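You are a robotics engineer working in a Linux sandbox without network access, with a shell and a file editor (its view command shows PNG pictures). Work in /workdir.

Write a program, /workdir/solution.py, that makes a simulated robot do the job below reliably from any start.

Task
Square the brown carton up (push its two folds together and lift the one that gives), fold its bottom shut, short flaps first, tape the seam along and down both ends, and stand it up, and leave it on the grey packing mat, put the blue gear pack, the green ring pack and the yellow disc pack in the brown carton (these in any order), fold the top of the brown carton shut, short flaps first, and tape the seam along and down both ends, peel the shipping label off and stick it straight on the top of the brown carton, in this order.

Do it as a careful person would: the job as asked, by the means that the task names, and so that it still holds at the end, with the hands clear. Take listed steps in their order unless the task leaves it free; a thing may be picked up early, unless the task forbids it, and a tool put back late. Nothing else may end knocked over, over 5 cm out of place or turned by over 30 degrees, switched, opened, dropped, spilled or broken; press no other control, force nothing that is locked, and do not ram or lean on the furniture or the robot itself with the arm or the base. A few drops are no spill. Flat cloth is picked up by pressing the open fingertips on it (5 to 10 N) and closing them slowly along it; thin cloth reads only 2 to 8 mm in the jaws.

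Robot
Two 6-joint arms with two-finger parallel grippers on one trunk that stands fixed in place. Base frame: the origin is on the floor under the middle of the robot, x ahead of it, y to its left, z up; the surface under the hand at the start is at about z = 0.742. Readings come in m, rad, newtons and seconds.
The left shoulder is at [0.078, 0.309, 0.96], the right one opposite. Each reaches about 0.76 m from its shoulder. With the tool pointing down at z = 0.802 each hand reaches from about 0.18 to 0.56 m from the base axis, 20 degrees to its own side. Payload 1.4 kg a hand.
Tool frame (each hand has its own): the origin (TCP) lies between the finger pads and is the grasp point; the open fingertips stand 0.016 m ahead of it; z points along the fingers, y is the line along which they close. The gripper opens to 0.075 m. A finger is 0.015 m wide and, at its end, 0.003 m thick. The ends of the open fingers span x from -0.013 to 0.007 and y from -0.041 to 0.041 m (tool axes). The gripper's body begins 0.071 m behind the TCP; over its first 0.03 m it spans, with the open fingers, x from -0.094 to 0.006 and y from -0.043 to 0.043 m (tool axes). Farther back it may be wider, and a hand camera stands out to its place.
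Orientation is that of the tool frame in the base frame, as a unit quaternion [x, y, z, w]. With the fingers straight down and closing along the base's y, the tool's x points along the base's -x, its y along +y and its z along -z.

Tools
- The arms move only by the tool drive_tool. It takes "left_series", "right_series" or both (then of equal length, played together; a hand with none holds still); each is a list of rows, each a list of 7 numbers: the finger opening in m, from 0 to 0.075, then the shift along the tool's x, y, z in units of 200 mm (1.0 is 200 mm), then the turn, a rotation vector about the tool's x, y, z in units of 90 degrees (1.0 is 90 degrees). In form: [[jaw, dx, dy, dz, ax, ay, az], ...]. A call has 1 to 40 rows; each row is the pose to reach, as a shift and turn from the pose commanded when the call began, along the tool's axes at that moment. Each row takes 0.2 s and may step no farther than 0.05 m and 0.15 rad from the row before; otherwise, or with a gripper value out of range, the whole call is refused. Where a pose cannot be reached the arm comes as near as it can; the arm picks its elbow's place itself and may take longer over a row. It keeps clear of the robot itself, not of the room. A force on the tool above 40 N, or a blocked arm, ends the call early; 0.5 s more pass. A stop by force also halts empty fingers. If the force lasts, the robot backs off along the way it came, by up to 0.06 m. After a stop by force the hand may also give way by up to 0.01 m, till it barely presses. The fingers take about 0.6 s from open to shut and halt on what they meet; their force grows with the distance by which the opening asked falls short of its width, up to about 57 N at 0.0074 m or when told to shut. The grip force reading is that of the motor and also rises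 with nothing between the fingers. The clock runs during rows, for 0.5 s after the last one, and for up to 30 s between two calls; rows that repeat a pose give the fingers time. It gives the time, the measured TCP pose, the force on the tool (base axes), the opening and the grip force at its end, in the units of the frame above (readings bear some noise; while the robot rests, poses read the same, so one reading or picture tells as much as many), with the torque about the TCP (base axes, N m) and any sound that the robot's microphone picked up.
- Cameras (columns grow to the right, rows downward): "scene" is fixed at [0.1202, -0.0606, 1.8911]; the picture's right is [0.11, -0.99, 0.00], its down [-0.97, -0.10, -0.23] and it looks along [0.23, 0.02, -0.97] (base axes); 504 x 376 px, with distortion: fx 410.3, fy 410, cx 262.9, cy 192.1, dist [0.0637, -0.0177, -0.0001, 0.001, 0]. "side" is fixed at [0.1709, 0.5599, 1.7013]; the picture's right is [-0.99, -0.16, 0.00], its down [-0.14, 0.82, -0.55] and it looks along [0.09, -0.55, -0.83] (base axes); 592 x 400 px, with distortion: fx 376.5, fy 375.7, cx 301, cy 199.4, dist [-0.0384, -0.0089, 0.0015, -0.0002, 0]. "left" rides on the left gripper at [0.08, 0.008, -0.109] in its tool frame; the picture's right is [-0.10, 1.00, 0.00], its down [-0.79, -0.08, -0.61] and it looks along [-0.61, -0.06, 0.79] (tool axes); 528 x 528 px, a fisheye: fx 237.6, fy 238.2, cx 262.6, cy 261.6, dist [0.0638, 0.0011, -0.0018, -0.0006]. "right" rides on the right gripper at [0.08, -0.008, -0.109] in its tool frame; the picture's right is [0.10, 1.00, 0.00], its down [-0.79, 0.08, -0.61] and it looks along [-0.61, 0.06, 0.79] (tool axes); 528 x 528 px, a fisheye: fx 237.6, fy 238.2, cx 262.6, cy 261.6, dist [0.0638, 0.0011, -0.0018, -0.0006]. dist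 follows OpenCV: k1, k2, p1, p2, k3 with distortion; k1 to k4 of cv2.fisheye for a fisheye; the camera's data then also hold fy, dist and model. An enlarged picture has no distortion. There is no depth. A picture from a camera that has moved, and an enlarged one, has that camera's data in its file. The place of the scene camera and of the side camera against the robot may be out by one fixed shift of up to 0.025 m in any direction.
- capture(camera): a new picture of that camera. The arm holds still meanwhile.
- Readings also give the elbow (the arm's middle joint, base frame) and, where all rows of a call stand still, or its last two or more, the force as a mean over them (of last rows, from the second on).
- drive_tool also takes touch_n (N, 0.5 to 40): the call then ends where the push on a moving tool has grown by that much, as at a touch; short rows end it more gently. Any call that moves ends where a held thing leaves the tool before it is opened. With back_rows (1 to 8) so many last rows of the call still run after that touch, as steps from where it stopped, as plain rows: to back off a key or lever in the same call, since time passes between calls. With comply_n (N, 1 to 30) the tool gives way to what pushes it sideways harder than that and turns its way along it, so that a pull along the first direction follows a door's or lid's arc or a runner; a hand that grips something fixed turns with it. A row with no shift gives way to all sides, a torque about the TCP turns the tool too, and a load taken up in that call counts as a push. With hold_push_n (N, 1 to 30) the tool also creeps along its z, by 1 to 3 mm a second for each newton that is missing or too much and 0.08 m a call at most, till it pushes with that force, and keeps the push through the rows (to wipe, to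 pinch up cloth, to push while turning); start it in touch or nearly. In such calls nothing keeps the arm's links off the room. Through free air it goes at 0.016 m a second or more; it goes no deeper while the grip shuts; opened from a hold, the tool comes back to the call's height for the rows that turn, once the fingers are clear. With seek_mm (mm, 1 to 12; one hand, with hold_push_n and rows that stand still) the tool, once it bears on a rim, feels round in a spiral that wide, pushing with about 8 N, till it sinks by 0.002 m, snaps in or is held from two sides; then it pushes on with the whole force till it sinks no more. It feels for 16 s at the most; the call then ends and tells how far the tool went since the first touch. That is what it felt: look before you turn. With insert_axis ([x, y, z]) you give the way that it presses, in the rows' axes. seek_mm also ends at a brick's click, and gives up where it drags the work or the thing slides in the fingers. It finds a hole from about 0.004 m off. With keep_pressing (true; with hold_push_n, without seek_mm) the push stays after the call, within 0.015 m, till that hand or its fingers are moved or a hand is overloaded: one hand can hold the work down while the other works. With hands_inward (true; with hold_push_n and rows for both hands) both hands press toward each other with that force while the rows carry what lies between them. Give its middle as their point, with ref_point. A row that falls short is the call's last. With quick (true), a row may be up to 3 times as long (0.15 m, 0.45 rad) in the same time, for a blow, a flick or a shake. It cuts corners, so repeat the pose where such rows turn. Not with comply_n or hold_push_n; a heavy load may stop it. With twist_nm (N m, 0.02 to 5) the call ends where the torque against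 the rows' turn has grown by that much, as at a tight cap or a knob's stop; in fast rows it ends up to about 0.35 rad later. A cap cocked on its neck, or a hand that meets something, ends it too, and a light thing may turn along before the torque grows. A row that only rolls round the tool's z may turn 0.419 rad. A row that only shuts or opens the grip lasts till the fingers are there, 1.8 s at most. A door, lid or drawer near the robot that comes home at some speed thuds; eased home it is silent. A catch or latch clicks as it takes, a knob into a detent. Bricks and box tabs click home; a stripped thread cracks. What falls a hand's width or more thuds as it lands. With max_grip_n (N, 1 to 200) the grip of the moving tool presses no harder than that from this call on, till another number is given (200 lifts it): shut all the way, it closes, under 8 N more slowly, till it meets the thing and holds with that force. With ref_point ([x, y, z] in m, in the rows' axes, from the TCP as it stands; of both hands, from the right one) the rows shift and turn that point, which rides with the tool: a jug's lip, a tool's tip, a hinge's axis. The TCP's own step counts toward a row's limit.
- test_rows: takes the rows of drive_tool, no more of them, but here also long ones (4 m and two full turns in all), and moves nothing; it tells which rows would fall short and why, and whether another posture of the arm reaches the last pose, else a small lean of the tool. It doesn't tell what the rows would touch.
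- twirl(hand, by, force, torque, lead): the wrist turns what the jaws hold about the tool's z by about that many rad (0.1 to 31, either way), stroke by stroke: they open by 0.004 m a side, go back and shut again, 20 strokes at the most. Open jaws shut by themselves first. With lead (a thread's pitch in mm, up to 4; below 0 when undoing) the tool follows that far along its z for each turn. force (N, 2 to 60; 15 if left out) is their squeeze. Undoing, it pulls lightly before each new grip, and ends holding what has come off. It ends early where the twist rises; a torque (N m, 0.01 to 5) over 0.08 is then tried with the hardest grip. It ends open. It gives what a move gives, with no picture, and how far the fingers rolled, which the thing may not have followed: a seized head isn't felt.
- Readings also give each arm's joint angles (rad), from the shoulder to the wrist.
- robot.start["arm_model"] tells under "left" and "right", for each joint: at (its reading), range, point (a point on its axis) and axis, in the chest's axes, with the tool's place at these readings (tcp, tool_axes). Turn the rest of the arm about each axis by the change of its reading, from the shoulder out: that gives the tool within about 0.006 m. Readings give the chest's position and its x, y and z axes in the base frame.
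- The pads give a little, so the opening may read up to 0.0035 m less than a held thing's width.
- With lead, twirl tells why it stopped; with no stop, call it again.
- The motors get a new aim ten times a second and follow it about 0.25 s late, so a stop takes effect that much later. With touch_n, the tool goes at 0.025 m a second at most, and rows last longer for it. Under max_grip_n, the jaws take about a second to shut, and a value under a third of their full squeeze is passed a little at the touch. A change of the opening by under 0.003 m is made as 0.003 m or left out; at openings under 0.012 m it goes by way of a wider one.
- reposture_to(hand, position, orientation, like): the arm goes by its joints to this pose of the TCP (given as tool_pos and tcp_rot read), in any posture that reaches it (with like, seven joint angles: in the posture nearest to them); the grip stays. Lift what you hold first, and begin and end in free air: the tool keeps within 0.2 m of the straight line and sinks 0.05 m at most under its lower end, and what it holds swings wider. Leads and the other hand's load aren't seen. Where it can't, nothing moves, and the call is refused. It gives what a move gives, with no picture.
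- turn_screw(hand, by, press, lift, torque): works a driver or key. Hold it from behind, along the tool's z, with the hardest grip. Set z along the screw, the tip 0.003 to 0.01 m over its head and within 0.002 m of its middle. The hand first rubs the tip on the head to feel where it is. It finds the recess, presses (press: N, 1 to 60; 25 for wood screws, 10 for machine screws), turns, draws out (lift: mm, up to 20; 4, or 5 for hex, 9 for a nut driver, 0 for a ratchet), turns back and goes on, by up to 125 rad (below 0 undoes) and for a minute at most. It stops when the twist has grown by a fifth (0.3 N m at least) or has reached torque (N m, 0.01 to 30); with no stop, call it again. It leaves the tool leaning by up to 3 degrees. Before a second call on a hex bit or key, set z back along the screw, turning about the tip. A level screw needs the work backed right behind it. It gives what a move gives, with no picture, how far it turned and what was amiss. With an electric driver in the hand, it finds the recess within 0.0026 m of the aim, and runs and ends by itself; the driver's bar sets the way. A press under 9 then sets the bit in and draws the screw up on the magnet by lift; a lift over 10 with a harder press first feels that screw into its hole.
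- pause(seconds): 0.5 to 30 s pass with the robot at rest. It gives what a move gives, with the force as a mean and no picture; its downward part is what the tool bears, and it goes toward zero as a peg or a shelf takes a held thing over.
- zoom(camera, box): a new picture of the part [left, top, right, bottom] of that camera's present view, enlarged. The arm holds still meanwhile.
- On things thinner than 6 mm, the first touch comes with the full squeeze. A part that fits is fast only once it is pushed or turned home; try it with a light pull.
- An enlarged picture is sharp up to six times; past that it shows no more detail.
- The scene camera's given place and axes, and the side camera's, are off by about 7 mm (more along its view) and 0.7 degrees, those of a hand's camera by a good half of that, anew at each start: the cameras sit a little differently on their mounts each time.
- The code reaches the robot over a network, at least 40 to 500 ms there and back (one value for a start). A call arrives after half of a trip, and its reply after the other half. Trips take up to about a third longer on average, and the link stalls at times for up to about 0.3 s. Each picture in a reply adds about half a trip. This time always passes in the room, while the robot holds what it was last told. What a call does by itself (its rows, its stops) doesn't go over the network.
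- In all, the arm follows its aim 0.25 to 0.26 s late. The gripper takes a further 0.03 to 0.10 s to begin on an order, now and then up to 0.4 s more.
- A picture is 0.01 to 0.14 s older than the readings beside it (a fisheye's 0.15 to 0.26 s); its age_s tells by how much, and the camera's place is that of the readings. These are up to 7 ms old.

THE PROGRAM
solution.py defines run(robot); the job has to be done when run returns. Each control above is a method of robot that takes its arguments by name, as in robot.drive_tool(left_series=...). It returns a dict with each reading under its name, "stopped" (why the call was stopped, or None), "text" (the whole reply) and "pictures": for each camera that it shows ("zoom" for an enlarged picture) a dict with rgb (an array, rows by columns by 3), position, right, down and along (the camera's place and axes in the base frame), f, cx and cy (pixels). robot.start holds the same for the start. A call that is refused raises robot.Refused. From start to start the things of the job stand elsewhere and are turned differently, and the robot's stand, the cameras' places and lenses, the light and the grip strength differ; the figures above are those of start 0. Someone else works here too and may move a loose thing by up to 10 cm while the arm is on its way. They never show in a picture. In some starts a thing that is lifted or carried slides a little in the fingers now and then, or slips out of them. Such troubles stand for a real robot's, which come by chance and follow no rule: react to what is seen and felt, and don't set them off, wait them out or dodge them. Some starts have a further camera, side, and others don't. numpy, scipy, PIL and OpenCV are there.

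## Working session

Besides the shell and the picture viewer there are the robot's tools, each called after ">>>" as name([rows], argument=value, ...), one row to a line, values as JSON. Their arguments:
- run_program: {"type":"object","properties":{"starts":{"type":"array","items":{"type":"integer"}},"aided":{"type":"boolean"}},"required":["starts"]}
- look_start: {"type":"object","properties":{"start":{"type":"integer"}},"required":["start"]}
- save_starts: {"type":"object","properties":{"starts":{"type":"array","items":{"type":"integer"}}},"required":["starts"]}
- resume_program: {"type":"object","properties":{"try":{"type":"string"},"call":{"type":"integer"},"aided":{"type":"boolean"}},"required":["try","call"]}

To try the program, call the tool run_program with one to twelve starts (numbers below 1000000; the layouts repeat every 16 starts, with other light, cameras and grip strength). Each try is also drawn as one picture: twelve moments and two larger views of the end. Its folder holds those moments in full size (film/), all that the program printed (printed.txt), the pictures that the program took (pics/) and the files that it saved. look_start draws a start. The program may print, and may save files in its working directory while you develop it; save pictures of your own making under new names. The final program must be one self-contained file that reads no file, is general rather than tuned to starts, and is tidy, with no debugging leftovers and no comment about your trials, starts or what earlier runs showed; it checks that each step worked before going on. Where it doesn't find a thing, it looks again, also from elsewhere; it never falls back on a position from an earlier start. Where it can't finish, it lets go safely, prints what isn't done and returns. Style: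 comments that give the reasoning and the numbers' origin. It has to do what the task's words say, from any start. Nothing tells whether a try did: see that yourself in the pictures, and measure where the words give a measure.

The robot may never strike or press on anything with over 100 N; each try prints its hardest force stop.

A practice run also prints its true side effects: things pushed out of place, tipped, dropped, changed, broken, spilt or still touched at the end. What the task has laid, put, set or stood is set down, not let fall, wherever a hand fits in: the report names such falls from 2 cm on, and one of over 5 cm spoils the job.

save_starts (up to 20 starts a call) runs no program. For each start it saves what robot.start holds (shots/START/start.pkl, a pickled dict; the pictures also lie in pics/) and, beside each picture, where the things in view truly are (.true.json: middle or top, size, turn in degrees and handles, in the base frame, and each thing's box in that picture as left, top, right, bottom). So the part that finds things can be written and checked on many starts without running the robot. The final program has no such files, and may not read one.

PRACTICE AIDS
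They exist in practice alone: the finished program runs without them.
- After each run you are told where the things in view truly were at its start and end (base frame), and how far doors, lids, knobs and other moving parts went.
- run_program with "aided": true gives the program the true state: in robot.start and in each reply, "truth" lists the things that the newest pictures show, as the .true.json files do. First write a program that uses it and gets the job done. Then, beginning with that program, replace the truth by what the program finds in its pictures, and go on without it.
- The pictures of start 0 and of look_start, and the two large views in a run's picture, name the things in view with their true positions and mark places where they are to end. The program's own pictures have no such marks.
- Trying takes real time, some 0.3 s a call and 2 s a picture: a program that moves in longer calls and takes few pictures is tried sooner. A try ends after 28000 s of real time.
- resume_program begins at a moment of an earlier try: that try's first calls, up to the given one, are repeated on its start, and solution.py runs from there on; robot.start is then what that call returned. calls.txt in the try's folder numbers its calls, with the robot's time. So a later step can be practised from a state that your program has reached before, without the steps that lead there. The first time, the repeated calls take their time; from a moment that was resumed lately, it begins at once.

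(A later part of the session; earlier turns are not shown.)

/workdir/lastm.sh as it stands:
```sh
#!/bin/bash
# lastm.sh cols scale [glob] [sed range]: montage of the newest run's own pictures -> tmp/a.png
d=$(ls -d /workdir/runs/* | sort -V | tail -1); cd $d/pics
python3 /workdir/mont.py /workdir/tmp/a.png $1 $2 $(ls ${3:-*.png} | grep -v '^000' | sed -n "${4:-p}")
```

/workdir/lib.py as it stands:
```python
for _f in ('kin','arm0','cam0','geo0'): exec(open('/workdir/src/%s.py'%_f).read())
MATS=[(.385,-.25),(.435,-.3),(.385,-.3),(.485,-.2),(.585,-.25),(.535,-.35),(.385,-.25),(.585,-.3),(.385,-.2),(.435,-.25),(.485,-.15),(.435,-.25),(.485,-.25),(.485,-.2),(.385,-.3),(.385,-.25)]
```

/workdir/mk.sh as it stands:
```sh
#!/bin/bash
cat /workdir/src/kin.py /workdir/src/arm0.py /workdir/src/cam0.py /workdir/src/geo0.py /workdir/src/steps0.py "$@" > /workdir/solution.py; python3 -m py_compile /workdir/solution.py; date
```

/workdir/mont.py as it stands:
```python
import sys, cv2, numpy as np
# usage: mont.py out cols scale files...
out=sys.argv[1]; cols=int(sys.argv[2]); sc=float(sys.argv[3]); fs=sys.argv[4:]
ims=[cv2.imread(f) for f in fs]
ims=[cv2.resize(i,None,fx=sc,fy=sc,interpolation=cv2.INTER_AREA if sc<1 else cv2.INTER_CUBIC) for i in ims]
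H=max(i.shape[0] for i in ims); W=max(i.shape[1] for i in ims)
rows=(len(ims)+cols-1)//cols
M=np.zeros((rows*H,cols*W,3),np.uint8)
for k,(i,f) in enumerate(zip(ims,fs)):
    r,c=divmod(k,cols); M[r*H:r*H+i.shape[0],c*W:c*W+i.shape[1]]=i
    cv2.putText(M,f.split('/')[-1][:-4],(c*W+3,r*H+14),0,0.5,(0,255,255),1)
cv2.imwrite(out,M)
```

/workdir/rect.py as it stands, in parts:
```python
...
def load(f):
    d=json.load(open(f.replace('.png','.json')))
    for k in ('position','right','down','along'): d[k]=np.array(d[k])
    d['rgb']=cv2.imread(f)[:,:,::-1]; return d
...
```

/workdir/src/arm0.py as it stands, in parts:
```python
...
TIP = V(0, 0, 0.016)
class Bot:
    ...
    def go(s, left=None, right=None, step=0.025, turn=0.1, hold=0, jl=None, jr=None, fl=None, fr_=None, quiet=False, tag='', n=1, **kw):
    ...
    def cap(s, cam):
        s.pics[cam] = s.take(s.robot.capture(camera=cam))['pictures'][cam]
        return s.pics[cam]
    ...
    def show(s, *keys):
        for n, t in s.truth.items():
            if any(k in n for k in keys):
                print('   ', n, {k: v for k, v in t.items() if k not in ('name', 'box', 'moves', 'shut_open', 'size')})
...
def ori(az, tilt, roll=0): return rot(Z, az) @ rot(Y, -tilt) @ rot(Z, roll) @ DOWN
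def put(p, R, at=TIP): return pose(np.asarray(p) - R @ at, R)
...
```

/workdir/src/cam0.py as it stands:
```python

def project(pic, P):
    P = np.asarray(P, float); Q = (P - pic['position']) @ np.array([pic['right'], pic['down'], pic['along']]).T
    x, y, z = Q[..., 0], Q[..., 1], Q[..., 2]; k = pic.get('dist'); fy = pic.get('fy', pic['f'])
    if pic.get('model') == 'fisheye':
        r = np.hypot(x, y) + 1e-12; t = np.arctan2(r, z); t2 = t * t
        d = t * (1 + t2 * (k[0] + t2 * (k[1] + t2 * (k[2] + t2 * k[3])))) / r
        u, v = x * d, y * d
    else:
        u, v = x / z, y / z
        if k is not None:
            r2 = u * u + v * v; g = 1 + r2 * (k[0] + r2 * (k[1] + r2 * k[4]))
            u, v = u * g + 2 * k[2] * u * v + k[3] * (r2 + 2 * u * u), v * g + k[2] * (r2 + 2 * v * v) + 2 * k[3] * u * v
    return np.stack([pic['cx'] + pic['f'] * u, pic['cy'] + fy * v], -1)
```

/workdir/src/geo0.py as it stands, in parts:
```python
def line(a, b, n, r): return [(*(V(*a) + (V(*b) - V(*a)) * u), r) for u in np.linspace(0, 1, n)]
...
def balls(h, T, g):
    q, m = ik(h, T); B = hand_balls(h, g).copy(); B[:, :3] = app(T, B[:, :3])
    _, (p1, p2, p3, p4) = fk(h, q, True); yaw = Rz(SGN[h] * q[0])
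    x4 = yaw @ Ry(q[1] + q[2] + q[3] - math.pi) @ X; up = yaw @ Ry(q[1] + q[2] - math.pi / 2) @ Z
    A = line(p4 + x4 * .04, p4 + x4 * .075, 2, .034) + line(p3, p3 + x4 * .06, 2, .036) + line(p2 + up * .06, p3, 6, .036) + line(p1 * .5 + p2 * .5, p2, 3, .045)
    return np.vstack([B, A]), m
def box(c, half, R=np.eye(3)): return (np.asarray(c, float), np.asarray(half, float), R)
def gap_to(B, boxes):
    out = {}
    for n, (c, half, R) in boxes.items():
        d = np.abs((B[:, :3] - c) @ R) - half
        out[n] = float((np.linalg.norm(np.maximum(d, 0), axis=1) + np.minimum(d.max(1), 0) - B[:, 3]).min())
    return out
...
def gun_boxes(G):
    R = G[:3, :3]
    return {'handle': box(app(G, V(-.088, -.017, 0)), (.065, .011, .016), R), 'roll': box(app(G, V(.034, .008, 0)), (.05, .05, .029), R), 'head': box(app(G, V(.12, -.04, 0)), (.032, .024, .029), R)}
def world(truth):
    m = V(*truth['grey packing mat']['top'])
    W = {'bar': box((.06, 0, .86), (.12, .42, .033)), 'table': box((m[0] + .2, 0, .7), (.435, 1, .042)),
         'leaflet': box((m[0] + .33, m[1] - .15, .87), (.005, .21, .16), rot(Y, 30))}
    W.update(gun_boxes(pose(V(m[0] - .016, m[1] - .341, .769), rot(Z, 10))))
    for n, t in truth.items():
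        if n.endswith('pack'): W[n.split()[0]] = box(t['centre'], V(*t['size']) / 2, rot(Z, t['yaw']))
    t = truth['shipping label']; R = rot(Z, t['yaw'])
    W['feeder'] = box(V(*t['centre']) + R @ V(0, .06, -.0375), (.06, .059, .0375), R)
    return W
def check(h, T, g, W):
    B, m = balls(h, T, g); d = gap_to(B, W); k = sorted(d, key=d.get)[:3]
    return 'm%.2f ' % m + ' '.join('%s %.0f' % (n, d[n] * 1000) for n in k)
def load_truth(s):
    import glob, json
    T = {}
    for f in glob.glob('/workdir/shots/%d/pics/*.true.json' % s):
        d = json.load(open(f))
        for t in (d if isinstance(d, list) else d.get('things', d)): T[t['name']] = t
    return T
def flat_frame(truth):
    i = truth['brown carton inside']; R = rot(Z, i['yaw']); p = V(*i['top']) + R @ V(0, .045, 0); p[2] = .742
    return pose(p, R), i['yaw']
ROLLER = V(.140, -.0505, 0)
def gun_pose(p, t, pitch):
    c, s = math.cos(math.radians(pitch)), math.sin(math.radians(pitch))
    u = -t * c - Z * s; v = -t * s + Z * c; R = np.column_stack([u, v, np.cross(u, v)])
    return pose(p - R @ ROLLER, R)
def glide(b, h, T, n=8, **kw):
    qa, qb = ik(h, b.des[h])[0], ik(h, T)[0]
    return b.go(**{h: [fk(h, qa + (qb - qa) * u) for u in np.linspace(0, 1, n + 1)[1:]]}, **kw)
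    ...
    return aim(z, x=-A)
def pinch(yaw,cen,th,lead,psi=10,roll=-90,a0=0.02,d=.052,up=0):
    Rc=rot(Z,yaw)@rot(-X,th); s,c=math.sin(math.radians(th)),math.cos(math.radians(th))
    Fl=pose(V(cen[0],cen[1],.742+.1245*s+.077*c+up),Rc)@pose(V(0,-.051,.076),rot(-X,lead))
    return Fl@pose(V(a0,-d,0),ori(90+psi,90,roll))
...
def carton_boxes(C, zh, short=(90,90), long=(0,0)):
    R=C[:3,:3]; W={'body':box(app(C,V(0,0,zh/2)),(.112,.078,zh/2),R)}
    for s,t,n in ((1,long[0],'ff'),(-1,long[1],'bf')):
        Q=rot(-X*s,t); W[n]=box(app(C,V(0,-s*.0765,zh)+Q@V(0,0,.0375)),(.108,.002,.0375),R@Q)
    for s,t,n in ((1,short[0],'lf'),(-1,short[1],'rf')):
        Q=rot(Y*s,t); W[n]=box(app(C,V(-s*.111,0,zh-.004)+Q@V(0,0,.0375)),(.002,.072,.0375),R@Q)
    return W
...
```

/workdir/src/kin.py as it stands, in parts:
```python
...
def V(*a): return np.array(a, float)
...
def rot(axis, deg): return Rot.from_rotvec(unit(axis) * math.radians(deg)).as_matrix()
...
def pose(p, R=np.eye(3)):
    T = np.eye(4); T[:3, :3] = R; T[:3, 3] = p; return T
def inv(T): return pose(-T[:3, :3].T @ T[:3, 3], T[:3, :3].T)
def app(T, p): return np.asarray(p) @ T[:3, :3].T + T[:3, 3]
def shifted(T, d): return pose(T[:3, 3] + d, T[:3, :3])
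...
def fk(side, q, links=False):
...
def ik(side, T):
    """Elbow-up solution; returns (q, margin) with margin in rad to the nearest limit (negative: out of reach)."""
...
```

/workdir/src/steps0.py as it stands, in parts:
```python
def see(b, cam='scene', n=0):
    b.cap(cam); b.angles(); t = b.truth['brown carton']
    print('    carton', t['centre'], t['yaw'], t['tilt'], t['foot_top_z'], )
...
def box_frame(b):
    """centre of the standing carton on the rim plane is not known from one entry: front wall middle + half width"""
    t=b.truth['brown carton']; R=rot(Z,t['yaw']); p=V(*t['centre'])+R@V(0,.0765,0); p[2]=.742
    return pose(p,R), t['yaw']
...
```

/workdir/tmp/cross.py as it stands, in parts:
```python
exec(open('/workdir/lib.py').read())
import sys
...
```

View /workdir/tmp/a.png

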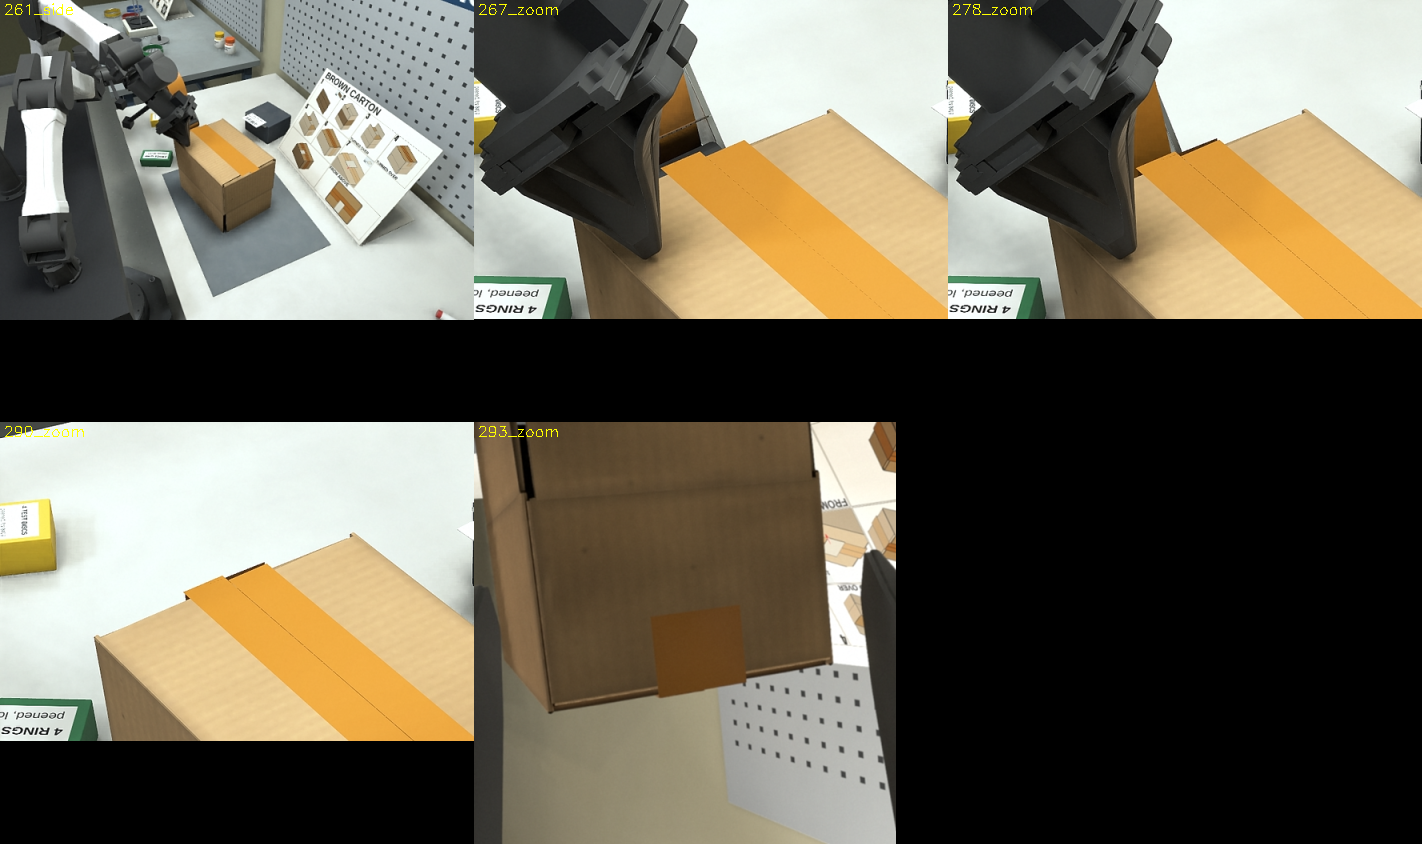

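```bash
cd /workdir && cat exp/e26.py exp/e28.py && cat > tmp/c.py <<'E'
exec(open('/workdir/lib.py').read())
img=np.full((4*400,4*450,3),255,np.uint8)
for s in range(16):
    t=load_truth(s); ox,oy=(s%4)*450,(s//4)*400
    px=lambda p: (int(ox+200-p[1]*330),int(oy+380-p[0]*330))
    def rect(c,l,w,yaw,col):
        R=rot(Z,yaw); cv2.polylines(img,[np.array([px(V(c[0],c[1],0)+R@V(i*l/2,j*w/2,0)) for i,j in ((1,1),(1,-1),(-1,-1),(-1,1))])],True,col,1,cv2.LINE_AA)
    m=MATS[s]; rect(m,.31,.42,0,(120,120,120)); rect((.06,0),.24,.84,0,(0,0,0))
    for y in (.3,-.3): cv2.circle(img,px((.06,y)),12,(0,0,0),1)
    cv2.line(img,px((m[0]-.235,.55)),px((m[0]-.235,-.75)),(200,200,200)); cv2.line(img,px((m[0]+.22,m[1]+.03)),px((m[0]+.22,m[1]-.35)),(0,0,0),2)
    rect((m[0]-.016,m[1]-.341),.3,.11,10,(0,0,255))
    o=[]
    for n,col in (('blue gear pack',(255,0,0)),('green ring pack',(0,160,0)),('yellow disc pack',(0,190,220))):
        if n in t: rect(t[n]['centre'],t[n]['size'][0],t[n]['size'][1],t[n]['yaw'],col); o.append(np.round(t[n]['centre'][:2],2))
    l=t['shipping label']; rect(V(*l['centre'])+rot(Z,l['yaw'])@V(0,.06,0),.12,.118,l['yaw'],(60,60,60)); rect(l['centre'],.072,.046,l['yaw'],(200,0,200))
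    try:
        C,yaw=flat_frame(t); rect(app(C,V(.075,0,0)),.37,.25,yaw,(30,90,160))
    except Exception as e: print(e)
    cv2.putText(img,str(s),(ox+10,oy+40),0,1,(0,0,0),2)
    print(s,m,*o,np.round(l['centre'][:2],2))
cv2.imwrite('tmp/a.png',img)
E
python3 tmp/c.py
```

```text
def run(robot):
    b = Bot(robot); see(b)
    C, yaw = flat_frame(b.truth); A, B = C[:3, 0], C[:3, 1]; c0=C[:2,3]+A[:2]*0.006; c1=V(.42,-.16)
    b.at['right']=V(0,0,0)
    b.go(left=shifted(b.des['left'],Z*0.12-A*0.2),right=shifted(b.des['right'],Z*0.08+A*0.03),quiet=True)
    T0=pinch(yaw,c0,0,25)
    glide(b,'right',shifted(T0,-B*0.06+Z*0.03),quiet=True)
    b.go(right=shifted(T0,-B*0.04-Z*0.01),quiet=True)
    b.go(right=shifted(T0,-Z*0.012),step=0.01,hold=1); see(b); b.cap('side')
    b.go(right=T0,jr=0,n=3,hold=2); see(b); b.cap('side')
    for th,lead,u in ((20,28,.4),(40,28,.9),(60,15,1.3),(75,5,1.2),(90,0,1)):
        b.go(right=pinch(yaw,c0*(1-u)+c1*u,th,lead),step=0.012,hold=1); see(b); b.cap('side')
    b.go(jr=0.04,hold=3); see(b)

def run(robot):
    b = Bot(robot); b.cap('scene')
    C, yaw = box_frame(b); A, B = C[:3, 0], C[:3, 1]; P=lambda a,bb,z: app(C,V(a,bb,z))
    b.at['right']=b.at['left']=V(.006,0,.016)
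    def fl(s,th,r=.06,off=0.003):
        t=math.radians(th); n=V(-math.cos(t),0,math.sin(t)); d=V(math.sin(t),0,math.cos(t))
        p=V(-.111,0,.1735)+d*r+n*off; p[0]*=s
        return put(app(C,p),ori(yaw+(0 if s>0 else 170),min(40,170-th) if s>0 else min(25,165-th),0),V(.006,0,.016))
    def up(): b.go(left=[fl(1,t) for t in (120,90,50)],right=[fl(-1,t) for t in (120,90,50)],quiet=True); see(b)
    b.go(left=fl(1,50),right=fl(-1,50),quiet=True)
    b.go(left=[fl(1,t) for t in (70,90,110,125)],right=[fl(-1,t) for t in (70,90,110,125)],step=0.008,hold=1); see(b)
    robot.pause(seconds=8); see(b); up()
    b.go(left=[fl(1,t) for t in (70,90,110,125,140,155)],right=[fl(-1,t) for t in (70,90,110,125,140,155)],step=0.008,hold=1); see(b); b.cap('side')
    b.go(fl=-A*4,fr_=A*4,n=2,hold=1); see(b)
    b.go(fl=A*0,fr_=A*0,quiet=True); up(); b.cap('side')
0 (0.385, -0.25) [0.35 0.05] [0.22 0.1 ] [0.42 0.08] [0.5  0.13]
1 (0.435, -0.3) [0.41 0.18] [0.26 0.  ] [0.42 0.08] [0.53 0.01]
2 (0.385, -0.3) [ 0.44 -0.06] [0.43 0.23] [0.41 0.06] [ 0.55 -0.01]
3 (0.485, -0.2) [0.5  0.08] [0.33 0.08] [0.39 0.29] [0.66 0.06]
4 (0.585, -0.25) [0.45 0.23] [0.48 0.  ] [0.48 0.09] [0.69 0.07]
5 (0.535, -0.35) [ 0.58 -0.06] [ 0.37 -0.03] [0.51 0.11] [ 0.63 -0.04]
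6 (0.385, -0.25) [0.36 0.19] [0.23 0.04] [0.45 0.07] [0.55 0.06]
7 (0.585, -0.3) [0.56 0.15] [0.41 0.1 ] [ 0.51 -0.04] [0.75 0.02]
8 (0.385, -0.2) [0.39 0.18] [0.28 0.07] [0.48 0.23] [0.48 0.11]
9 (0.435, -0.25) [0.39 0.23] [0.47 0.17] [0.55 0.18] [0.53 0.06]
10 (0.485, -0.15) [0.48 0.15] [0.34 0.15] [0.43 0.24] [0.66 0.08]
11 (0.435, -0.25) [0.46 0.03] [0.3  0.13] [0.44 0.16] [0.53 0.06]
12 (0.485, -0.25) [0.54 0.08] [0.36 0.03] [0.44 0.19] [ 0.66 -0.01]
13 (0.485, -0.2) [0.31 0.05] [0.34 0.15] [0.5  0.11] [0.58 0.14]
14 (0.385, -0.3) [0.43 0.1 ] [ 0.24 -0.04] [0.32 0.09] [ 0.53 -0.03]
15 (0.385, -0.25) [0.42 0.03] [0.49 0.21] [0.28 0.13] [ 0.58 -0.02]
```

View /workdir/tmp/a.png

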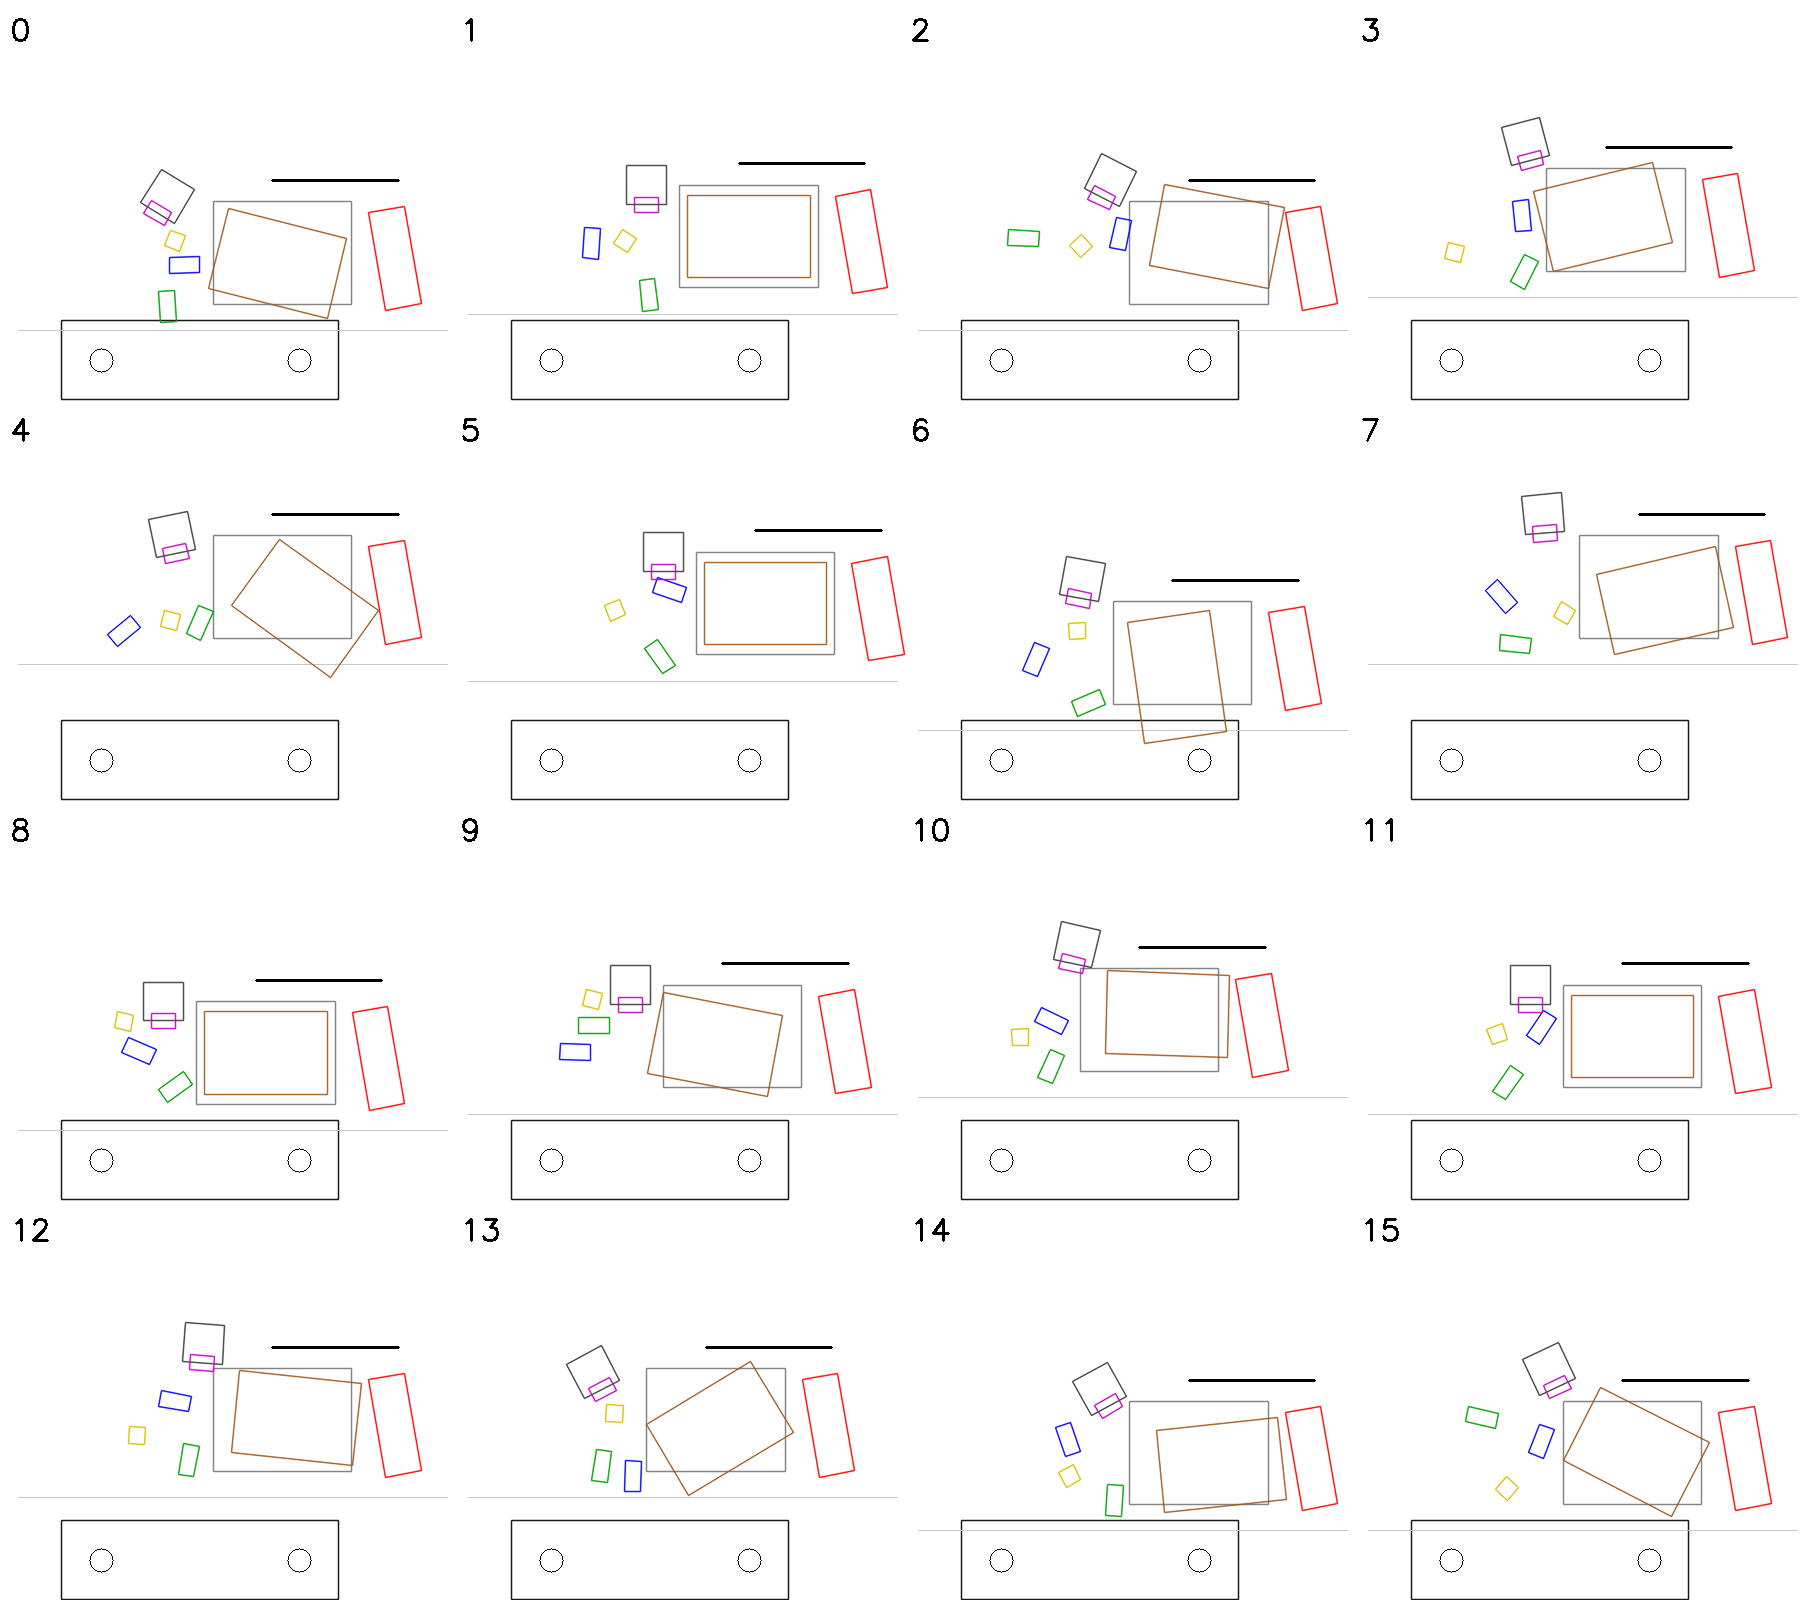

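```bash
cd /workdir && cat > src/plan0.py <<'E'

def contact(R, n, g=0):
    c = np.array([(x, s * (g / 2 + .003), .016) for x in (-.008, .006) for s in (1, -1)])
    return c[np.argmin(c @ R.T @ n)]
def roll_frame(C, th, back=0, ax=(-.045, .12)):
    """bottom-up carton tipped by th about its back legs' edge, which is drawn toward the robot by back"""
    return C @ pose(V(0, .078 - back, 0), rot(-X, th)) @ pose(V(0, -.078, 0))
def squeeze_pose(Cr, s, R, off=0, ax=(-.045, .12)):
    n = Cr[:3, 0] * s
    return put(app(Cr, V(s * (.112 + off), *ax)), R, contact(R, n))
def search_ori(h, fn, W, azs, tilts, rolls, g=0, top=3):
    out = []
    for az in azs:
        for t in tilts:
            for r in rolls:
                R = ori(az, t, r); sc = 9; mm = 9; dd = {}
                for T, Wi in fn(R):
                    q, m = ik(h, T); mm = min(mm, m)
                    if m < 0.05: break
                    B, _ = balls(h, T, g); d = gap_to(B, W)
                    lean = (B[:, :3] - app(T, TIP)); dist = np.linalg.norm(lean, axis=1)
                    for k, bx in Wi.items():
                        e = np.abs((B[:, :3] - bx[0]) @ bx[2]) - bx[1]; e = np.linalg.norm(np.maximum(e, 0), axis=1) + np.minimum(e.max(1), 0) - B[:, 3]
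                        d[k] = float((e / np.minimum(dist / .1, 1))[dist > .025].min())
                    for k in d: dd[k] = min(dd.get(k, 9), d[k])
                else:
                    k = min(dd, key=dd.get); out.append((round(min(mm * .1, dd[k]), 3), az, t, r, round(float(mm), 2), k, round(dd[k], 3)))
    return sorted(out, reverse=True)[:top]
E
sed -i 's#/workdir/src/steps0.py#/workdir/src/plan0.py /workdir/src/steps0.py#' mk.sh; sed -i "s/'geo0')/'geo0','plan0')/" lib.py
cat > tmp/c.py <<'E'
exec(open('/workdir/lib.py').read())
for s,c,yaw in ((3,(.465,-.146),-77),(5,(.47,-.26),-55),(5,(.47,-.26),-80),(8,(.42,-.11),-55),(8,(.42,-.11),-80),(7,(.52,-.21),-55)):
    W=world(load_truth(s)); C=pose(V(*c,.742),rot(Z,yaw))
    Cs=[C]+[roll_frame(C,t,.08+t*.0008) for t in (0,45,90)]
    for h,sg in (('left',-1),('right',1)):
        fn=lambda R:[(squeeze_pose(K,sg,R),{'c':box(app(K,V(0,0,.089)),(.112,.078,.089),K[:3,:3])}) for K in Cs]
        a0=yaw if sg<0 else yaw+180
        print(s,yaw,h,search_ori(h,fn,W,a0+np.arange(-90,91,15),range(20,70,10),range(-135,136,45)))
E
python3 tmp/c.py | sed 's/np.int64//g;s/np.float64//g'
```

```text
3 -77 left [((0.041), (-92), 60, 135, 0.41, 'green', 0.042), (0.038, (-92), 50, 135, 0.5, 'c', 0.038), (0.03, (-62), 50, 90, 0.7, 'bar', 0.03)]
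3 -77 right [(0.053, (73), 50, -135, 0.57, 'c', 0.053), ((0.049), (73), 60, -135, 0.49, 'c', 0.06), (0.047, (73), 60, -90, 0.49, 'c', 0.047)]
5 -55 left [(0.032, (-85), 60, -45, 0.84, 'c', 0.032), (0.03, (-70), 60, -45, 1.05, 'c', 0.03), (0.025, (-55), 60, -45, 1.14, 'c', 0.025)]
5 -55 right [((0.016), (65), 60, -135, 0.16, 'c', 0.018), (0.016, (65), 50, -135, 0.24, 'c', 0.016), (0.013, (65), 40, -135, 0.18, 'c', 0.013)]
5 -80 left [(0.037, (-65), 50, 90, 0.64, 'bar', 0.037), (0.03, (-50), 50, 90, 0.41, 'bar', 0.03), (0.03, (-80), 50, 90, 0.41, 'c', 0.03)]
5 -80 right [(0.042, (55), 60, -135, 0.49, 'c', 0.042), (0.038, (55), 50, -135, 0.6, 'c', 0.038), (0.033, (55), 40, -135, 0.56, 'c', 0.033)]
8 -55 left [(0.018, (-85), 50, -45, 0.53, 'c', 0.018), ((0.018), (-100), 60, -45, 0.18, 'bar', 0.021), ((0.017), (-85), 50, 135, 0.17, 'c', 0.023)]
8 -55 right [(0.042, (80), 60, -135, 0.49, 'c', 0.042), (0.038, (80), 50, -135, 0.52, 'c', 0.038), (0.033, (80), 40, -135, 0.49, 'c', 0.033)]
8 -80 left [((0.032), (-80), 40, 135, 0.32, 'c', 0.033), (0.025, (-95), 40, 135, 0.64, 'c', 0.025), (0.023, (-50), 50, 90, 0.38, 'bar', 0.023)]
8 -80 right [(0.053, (70), 50, -135, 0.67, 'c', 0.053), ((0.049), (70), 60, -135, 0.49, 'c', 0.06), ((0.046), (85), 50, -135, 0.46, 'c', 0.053)]
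7 -55 left [((0.037), (-55), 60, -90, 0.37, 'bar', 0.039), (0.032, (-85), 60, -45, 0.71, 'c', 0.032), (0.03, (-55), 50, 90, 0.48, 'c', 0.03)]
7 -55 right [(0.011, (65), 60, -135, 0.11, 'c', 0.018), (0.009, (50), 50, -90, 0.42, 'c', 0.009), (0.004, (50), 60, -90, 0.5, 'c', 0.004)]
```

```bash
cd /workdir && sed -i 's/d=.052,up=0):/d=.052,up=0,half=.1245):/; s/\.742+\.1245\*s+/.742+half*s+/' src/geo0.py && cat > exp/e40.py <<'E'

def run(robot):
    b = Bot(robot); b.cap('scene')
    Tg=b.mem['Tg']; G1=b.mem['G1']
    b.go(fr_=Z*0,quiet=True); glide(b,'right',shifted(G1@Tg,Z*.25),n=12,quiet=True); b.go(right=shifted(G1@Tg,Z*.04))
    b.go(right=shifted(G1@Tg,-Z*.002),step=.008,hold=1); b.mass['right']=(0,TIP); b.go(jr=.06,hold=3); b.go(right=shifted(G1@Tg,Z*.1),quiet=True)
    b.cap('scene'); print(G1); b.show('gun'); C,yaw=box_frame(b); A,B=C[:3,0],C[:3,1]
    RL=ori(yaw+15,50,90); RR=ori(yaw+150,50,-135)
    b.at['left']=contact(RL,-A); b.at['right']=contact(RR,A)
    S=lambda K,off=0,dz=0: dict(left=shifted(squeeze_pose(K,-1,RL,off),Z*dz),right=shifted(squeeze_pose(K,1,RR,off),Z*dz))
    glide(b,'right',S(C,.05,.03)['right'],jr=0,quiet=True); glide(b,'left',S(C,.05,.03)['left'],jl=0,quiet=True)
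    b.go(**S(C,.012),hold=1); b.go(**S(C,0),step=.005,fl=A*1,fr_=-A*1,quiet=True); b.go(fl=A*5,fr_=-A*5,n=3,hold=1); see(b); b.cap('side')
    b.go(**S(roll_frame(C,0,.07),0,.002),step=.01,hold=1); see(b)
    for t in (15,30,45,60,75,90):
        b.go(**S(roll_frame(C,t,.07+t*.0004),0,-.005),step=.008,hold=1); see(b); b.cap('side')
    K=roll_frame(C,90,.07+.036); b.go(fl=A*0,fr_=A*0,n=2,quiet=True); b.go(**S(K,.04,.01),quiet=True); b.go(**S(K,.06,.08),quiet=True); see(b); b.show('carton inside')
E
cat > tmp/c.py <<'E'
exec(open('/workdir/lib.py').read())
import pickle
L=pickle.load(open('runs/056_start19/state.pkl','rb')); e=L[-1]; C=e['S']['mem']['C']; Tg=e['S']['mem']['Tg']; G1=e['S']['mem']['G1']; yaw=-77
W=world(e['truth']); W.update(carton_boxes(C,.1775,long=(90,90))); [W.pop(k) for k in ('handle','roll','head')]
RL=ori(yaw+15,50,90); RR=ori(yaw+150,50,-135)
def gl(h,A,B,gun=False):
    qa,qb=ik(h,A)[0],ik(h,B)[0]
    for u in np.linspace(0,1,6):
        T=fk(h,qa+(qb-qa)*u); print(h,check(h,T,.02,W), (app(T@inv(Tg),ROLLER).round(3),app(inv(C),app(T@inv(Tg),ROLLER)).round(3)) if gun else '')
gl('right',e['S']['des']['right'],shifted(G1@Tg,Z*.25),True); W.update(gun_boxes(G1))
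gl('right',shifted(G1@Tg,Z*.1),shifted(squeeze_pose(C,1,RR,.05),Z*.03)); gl('left',e['S']['des']['left'],shifted(squeeze_pose(C,-1,RL,.05),Z*.03))
for k in ('body','ff','bf','lf','rf'): W.pop(k)
for t in (0,45,90): print(check('left',squeeze_pose(roll_frame(C,t,.07+t*.0004),-1,RL),0,W),'|',check('right',squeeze_pose(roll_frame(C,t,.07+t*.0004),1,RR),0,W))
E
python3 tmp/c.py; ./mk.sh exp/e40.py
```

```text
right m0.56 bar 151 ff 246 body 247 (array([0.421, 0.02 , 1.042]), array([-0.17, -0.  ,  0.3 ]))
right m0.36 bar 145 ff 203 body 205 (array([ 0.476, -0.044,  0.988]), array([-0.096,  0.039,  0.246]))
right m0.20 bar 136 bf 179 ff 181 (array([ 0.504, -0.115,  0.957]), array([-0.02 ,  0.051,  0.215]))
right m0.09 bar 124 body 171 bf 171 (array([ 0.532, -0.192,  0.959]), array([0.061, 0.06 , 0.217]))
right m-0.07 bar 110 body 221 ff 221 (array([ 0.568, -0.303,  0.985]), array([0.177, 0.07 , 0.243]))
right m-0.37 bar 93 table 257 body 263 (array([ 0.577, -0.473,  1.01 ]), array([0.345, 0.041, 0.268]))
right m0.34 roll 67 handle 73 bar 108 
right m0.36 roll 61 handle 77 head 99 
right m0.38 roll 63 head 86 handle 92 
right m0.40 roll 68 handle 89 head 95 
right m0.42 roll 61 head 92 body 101 
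right m0.44 body 55 rf 57 roll 59 
left m0.22 bar 52 green 92 table 95 
left m0.34 bar 41 green 95 table 106 
left m0.46 bar 35 green 97 table 125 
left m0.58 bar 39 green 102 body 109 
left m0.70 bar 61 body 81 lf 82 
left m0.81 body 50 lf 51 ff 55 
m0.71 bar 32 green 104 table 119 | m0.68 roll 87 table 89 bar 125
m0.88 bar 141 blue 157 green 159 | m0.57 roll 104 bar 126 head 133
m1.00 feeder 99 blue 105 bar 119 | m0.32 bar 84 head 87 table 92
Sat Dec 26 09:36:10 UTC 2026
```

```bash
cd /workdir && python3 - <<'E'
s=open('exp/e40.py').read()
s=s.replace("glide(b,'right',shifted(G1@Tg,Z*.25),n=12,quiet=True)","C=b.mem['C']; b.go(right=gun_pose(app(C,V(.22,0,.25)),-C[:3,0],80)@Tg,quiet=True); glide(b,'right',shifted(G1@Tg,Z*.11),n=12,quiet=True)")
open('exp/e40.py','w').write(s)
s=open('tmp/c.py').read()
s=s.replace("gl('right',e['S']['des']['right'],shifted(G1@Tg,Z*.25),True)","gl('right',gun_pose(app(C,V(.22,0,.25)),-C[:3,0],80)@Tg,shifted(G1@Tg,Z*.11),True); raise SystemExit")
open('tmp/c.py','w').write(s)
E
python3 tmp/c.py; ./mk.sh exp/e40.py
```

```text
right m1.07 bar 153 body 227 ff 228 (array([ 0.509, -0.36 ,  0.992]), array([0.22, 0.  , 0.25]))
right m1.13 bar 154 body 197 ff 198 (array([ 0.474, -0.329,  0.949]), array([ 0.182, -0.027,  0.207]))
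right m0.96 bar 149 body 185 ff 187 (array([ 0.475, -0.307,  0.946]), array([ 0.161, -0.021,  0.204]))
right m0.74 bar 140 body 193 ff 195 (array([ 0.512, -0.322,  0.952]), array([0.183, 0.011, 0.21 ]))
right m0.52 bar 126 table 180 body 221 (array([ 0.561, -0.385,  0.935]), array([0.256, 0.045, 0.193]))
right m0.31 bar 109 table 126 body 271 (array([ 0.587, -0.484,  0.879]), array([0.358, 0.048, 0.137]))
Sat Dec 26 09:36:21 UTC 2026
```

>>> resume_program(try="056_start19", call=246, aided=true)

```text
start 19: the program ran to its end; ended at 409 s after 40 calls; force stops 0; side effects: none; picture: runs/057_start19/film.png
truly, at the start (base frame, m): brown carton middle [0.476, -0.088, 0.744], turned -76.0 degrees; grey packing mat top [0.485, -0.2, 0.742], turned -90.0 degrees; blue gear pack middle [0.498, 0.085, 0.754], turned -175.0 degrees; brown carton inside top [0.432, -0.099, 0.82], turned -76.0 degrees; green ring pack middle [0.328, 0.078, 0.755], turned 153.0 degrees; yellow disc pack middle [0.386, 0.29, 0.754], turned -104.0 degrees; shipping label middle [0.665, 0.059, 0.815], turned -75.0 degrees; brown carton left bottom flap middle [0.385, -0.074, 0.75], turned to 0.0 degrees (shut 90.0, open 0.0); brown carton front bottom flap middle [0.389, -0.109, 0.744], turned to 0.0 degrees (shut 90.0, open 0.0); brown carton left wall middle [0.467, -0.054, 0.75], turned to 2.0 degrees (shut 90.0, open 0.0); brown carton back bottom flap middle [0.425, -0.255, 0.753], turned to 0.0 degrees (shut 90.0, open 0.0); brown carton right bottom flap middle [0.437, -0.288, 0.746], turned to -0.0 degrees (shut 90.0, open 0.0); brown carton back wall middle [0.511, -0.234, 0.753], turned to 178.0 degrees (shut 90.0, open 0.0); brown carton left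 top flap middle [0.55, -0.034, 0.75], turned to 0.0 degrees (shut 90.0, open 0.0); brown carton front top flap middle [0.562, -0.067, 0.744], turned to 0.0 degrees (shut 90.0, open 0.0); brown carton right wall middle [0.519, -0.268, 0.746], turned to 2.0 degrees (shut 90.0, open 0.0)
truly, at the end (base frame, m): brown carton middle [0.633, -0.103, 0.897], turned -79.0 degrees; grey packing mat top [0.485, -0.2, 0.742], turned -90.0 degrees; blue gear pack middle [0.498, 0.085, 0.754], turned -175.0 degrees; green ring pack middle [0.328, 0.078, 0.755], turned 153.0 degrees; yellow disc pack middle [0.386, 0.29, 0.754], turned -104.0 degrees; shipping label middle [0.665, 0.059, 0.815], turned -75.0 degrees; brown carton right top flap middle [0.571, -0.232, 0.821], turned to 1.4 degrees (shut 90.0, open 0.0); brown carton left top flap middle [0.528, -0.014, 0.82], turned to 1.1 degrees (shut 90.0, open 0.0); brown carton right wall middle [0.655, -0.216, 0.82], turned to 87.5 degrees (shut 90.0, open 0.0); brown carton left wall middle [0.611, 0.003, 0.82], turned to 87.5 degrees (shut 90.0, open 0.0); brown carton front top flap middle [0.545, -0.12, 0.896], turned to 1.2 degrees (shut 90.0, open 0.0); brown carton left bottom flap middle [0.662, -0.025, 0.822], turned to 94.0 degrees (shut 90.0, open 0.0); brown carton front bottom flap middle [0.682, -0.093, 0.859], turned to 90.3 degrees (shut 90.0, open 0.0); brown carton back top flap middle [0.547, -0.127, 0.745], turned to 1.7 degrees (shut 90.0, open 0.0); leaflet middle [0.804, -0.24, 0.873], turned -90.0 degrees; brown carton back wall middle [0.634, -0.109, 0.744], turned to 92.5 degrees (shut 90.0, open 0.0)
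truly, parts that move: brown carton left bottom flap turns from 90 (shut) to 0 (open) degrees: 0 at the start, 0 to 95.6 on the way, 94 at the end; brown carton front bottom flap turns from 90 (shut) to 0 (open) degrees: 0 at the start, 0 to 90.4 on the way, 90.3 at the end; brown carton left wall turns from 90 (shut) to 0 (open) degrees: 2 at the start, 2 to 87.5 on the way, 87.5 at the end; brown carton back bottom flap turns from 90 (shut) to 0 (open) degrees: 0 at the start, 0 to 89.9 on the way, 89.6 at the end; brown carton right bottom flap turns from 90 (shut) to 0 (open) degrees: -0 at the start, -0 to 91.4 on the way, 90.4 at the end; brown carton back wall turns from 90 (shut) to 0 (open) degrees: 178 at the start, 92.5 to 178 on the way, 92.5 at the end; brown carton left top flap turns from 90 (shut) to 0 (open) degrees: 0 at the start, 0 to 1.1 on the way, 1.1 at the end; brown carton front top flap turns from 90 (shut) to 0 (open) degrees: 0 at the start, -2.5 to 1.6 on the way, 1.2 at the end
[0.332 -0.050 0.875] e [6 -2 3] [-1 -1 0] push [1 -5 -1] F [3 2 0] g0.0
t388.3  r [0.372 -0.296 0.865] e [-3 1 -5] [1 1 0] push [-0 4 0] F [4 -5 -1] g0.0
    ang lb=96 fb=90 bb=90 rb=91 lt=1 ft=2 rt=-0 bt=3 lw=88 bw=93 rw=88
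    carton [0.336, -0.178, 0.861] -73.0 71 [0.813, 0.909]
t390.6  l [0.350 -0.044 0.889] e [-4 -3 -4] [-0 0 -1] push [0 -1 2] F [-2 3 -2] g0.0
t390.6  r [0.399 -0.286 0.885] e [-4 4 -5] [1 2 0] push [-1 3 1] F [-1 -4 -0] g0.0
    ang lb=95 fb=90 bb=90 rb=91 lt=1 ft=1 rt=-0 bt=3 lw=88 bw=93 rw=87
    carton [0.362, -0.173, 0.886] -69.0 97 [0.835, 0.936]
t393.2  l [0.386 -0.035 0.911] e [-3 -2 0] [-0 -0 -1] push [1 -3 1] F [-4 4 -0] g0.0
t393.2  r [0.434 -0.278 0.910] e [-3 5 2] [1 1 0] push [-1 3 -0] F [-2 -3 1] g0.0
    ang lb=95 fb=90 bb=90 rb=91 lt=1 ft=1 rt=-0 bt=3 lw=87 bw=93 rw=87
    carton [0.4, -0.162, 0.913] -69.0 110 [0.864, 0.963]
t395.8  l [0.423 -0.036 0.927] e [-3 -12 10] [-3 -1 -2] push [0 0 0] F [-5 3 -1] g0.0
t395.8  r [0.468 -0.259 0.922] e [-7 15 8] [3 2 1] push [1 1 -1] F [-5 1 -0] g0.0
    ang lb=95 fb=90 bb=90 rb=91 lt=1 ft=1 rt=-0 bt=3 lw=87 bw=93 rw=87
    carton [0.446, -0.167, 0.933] -62.0 123 [0.886, 0.98]
t398.4  l [0.459 -0.028 0.923] e [-5 -13 12] [-2 -2 -2] push [0 -0 1] F [-6 3 -0] g0.0
t398.4  r [0.508 -0.247 0.927] e [-4 18 19] [5 1 1] push [-0 0 -2] F [-4 2 3] g0.0
    ang lb=95 fb=90 bb=90 rb=91 lt=1 ft=1 rt=0 bt=3 lw=87 bw=93 rw=87
    carton [0.496, -0.152, 0.944] -64.0 136 [0.898, 0.989]
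t401.1  l [0.493 -0.019 0.905] e [-5 -11 10] [-2 -1 -2] push [1 -1 0] F [-6 3 0] g0.0
t401.1  r [0.547 -0.236 0.929] e [-1 21 36] [6 -1 2] push [-0 1 -4] F [-5 1 6] g0.0
    ang lb=95 fb=90 bb=90 rb=91 lt=1 ft=1 rt=2 bt=3 lw=87 bw=93 rw=87
    carton [0.55, -0.138, 0.944] -70.0 149 [0.905, 0.983]
t403.9  l [0.524 -0.008 0.876] e [-4 -8 9] [-1 -1 -1] push [1 -3 -0] F [-5 4 1] g0.0
t403.9  r [0.579 -0.224 0.922] e [3 26 57] [8 -3 2] push [-0 0 -7] F [-2 2 9] g0.0
    ang lb=95 fb=90 bb=90 rb=90 lt=1 ft=1 rt=2 bt=6 lw=88 bw=92 rw=88
    carton [0.586, -0.124, 0.933] -71.0 160 [0.904, 0.962]
   >> ["right hand out of reach, approached as far as the arm can: row 2 (row 2: the arm can't take that pose from this posture; short by 0.003 m and 0.0 rad)"]
  !! reach right -0.251 [-0.2985  1.2949  0.2402  1.6086  0.6981  0.7827]
    ang lb=94 fb=90 bb=90 rb=90 lt=1 ft=1 rt=1 bt=2 lw=88 bw=92 rw=88
    carton [0.633, -0.103, 0.897] -79.0 180 [0.896, 0.899]
    brown carton inside {'top': [0.676, -0.094, 0.821], 'yaw': -79.0}
```

```bash
cd /workdir && ./lastm.sh 3 0.8 '*side.png'
```

```text
(no output)
```

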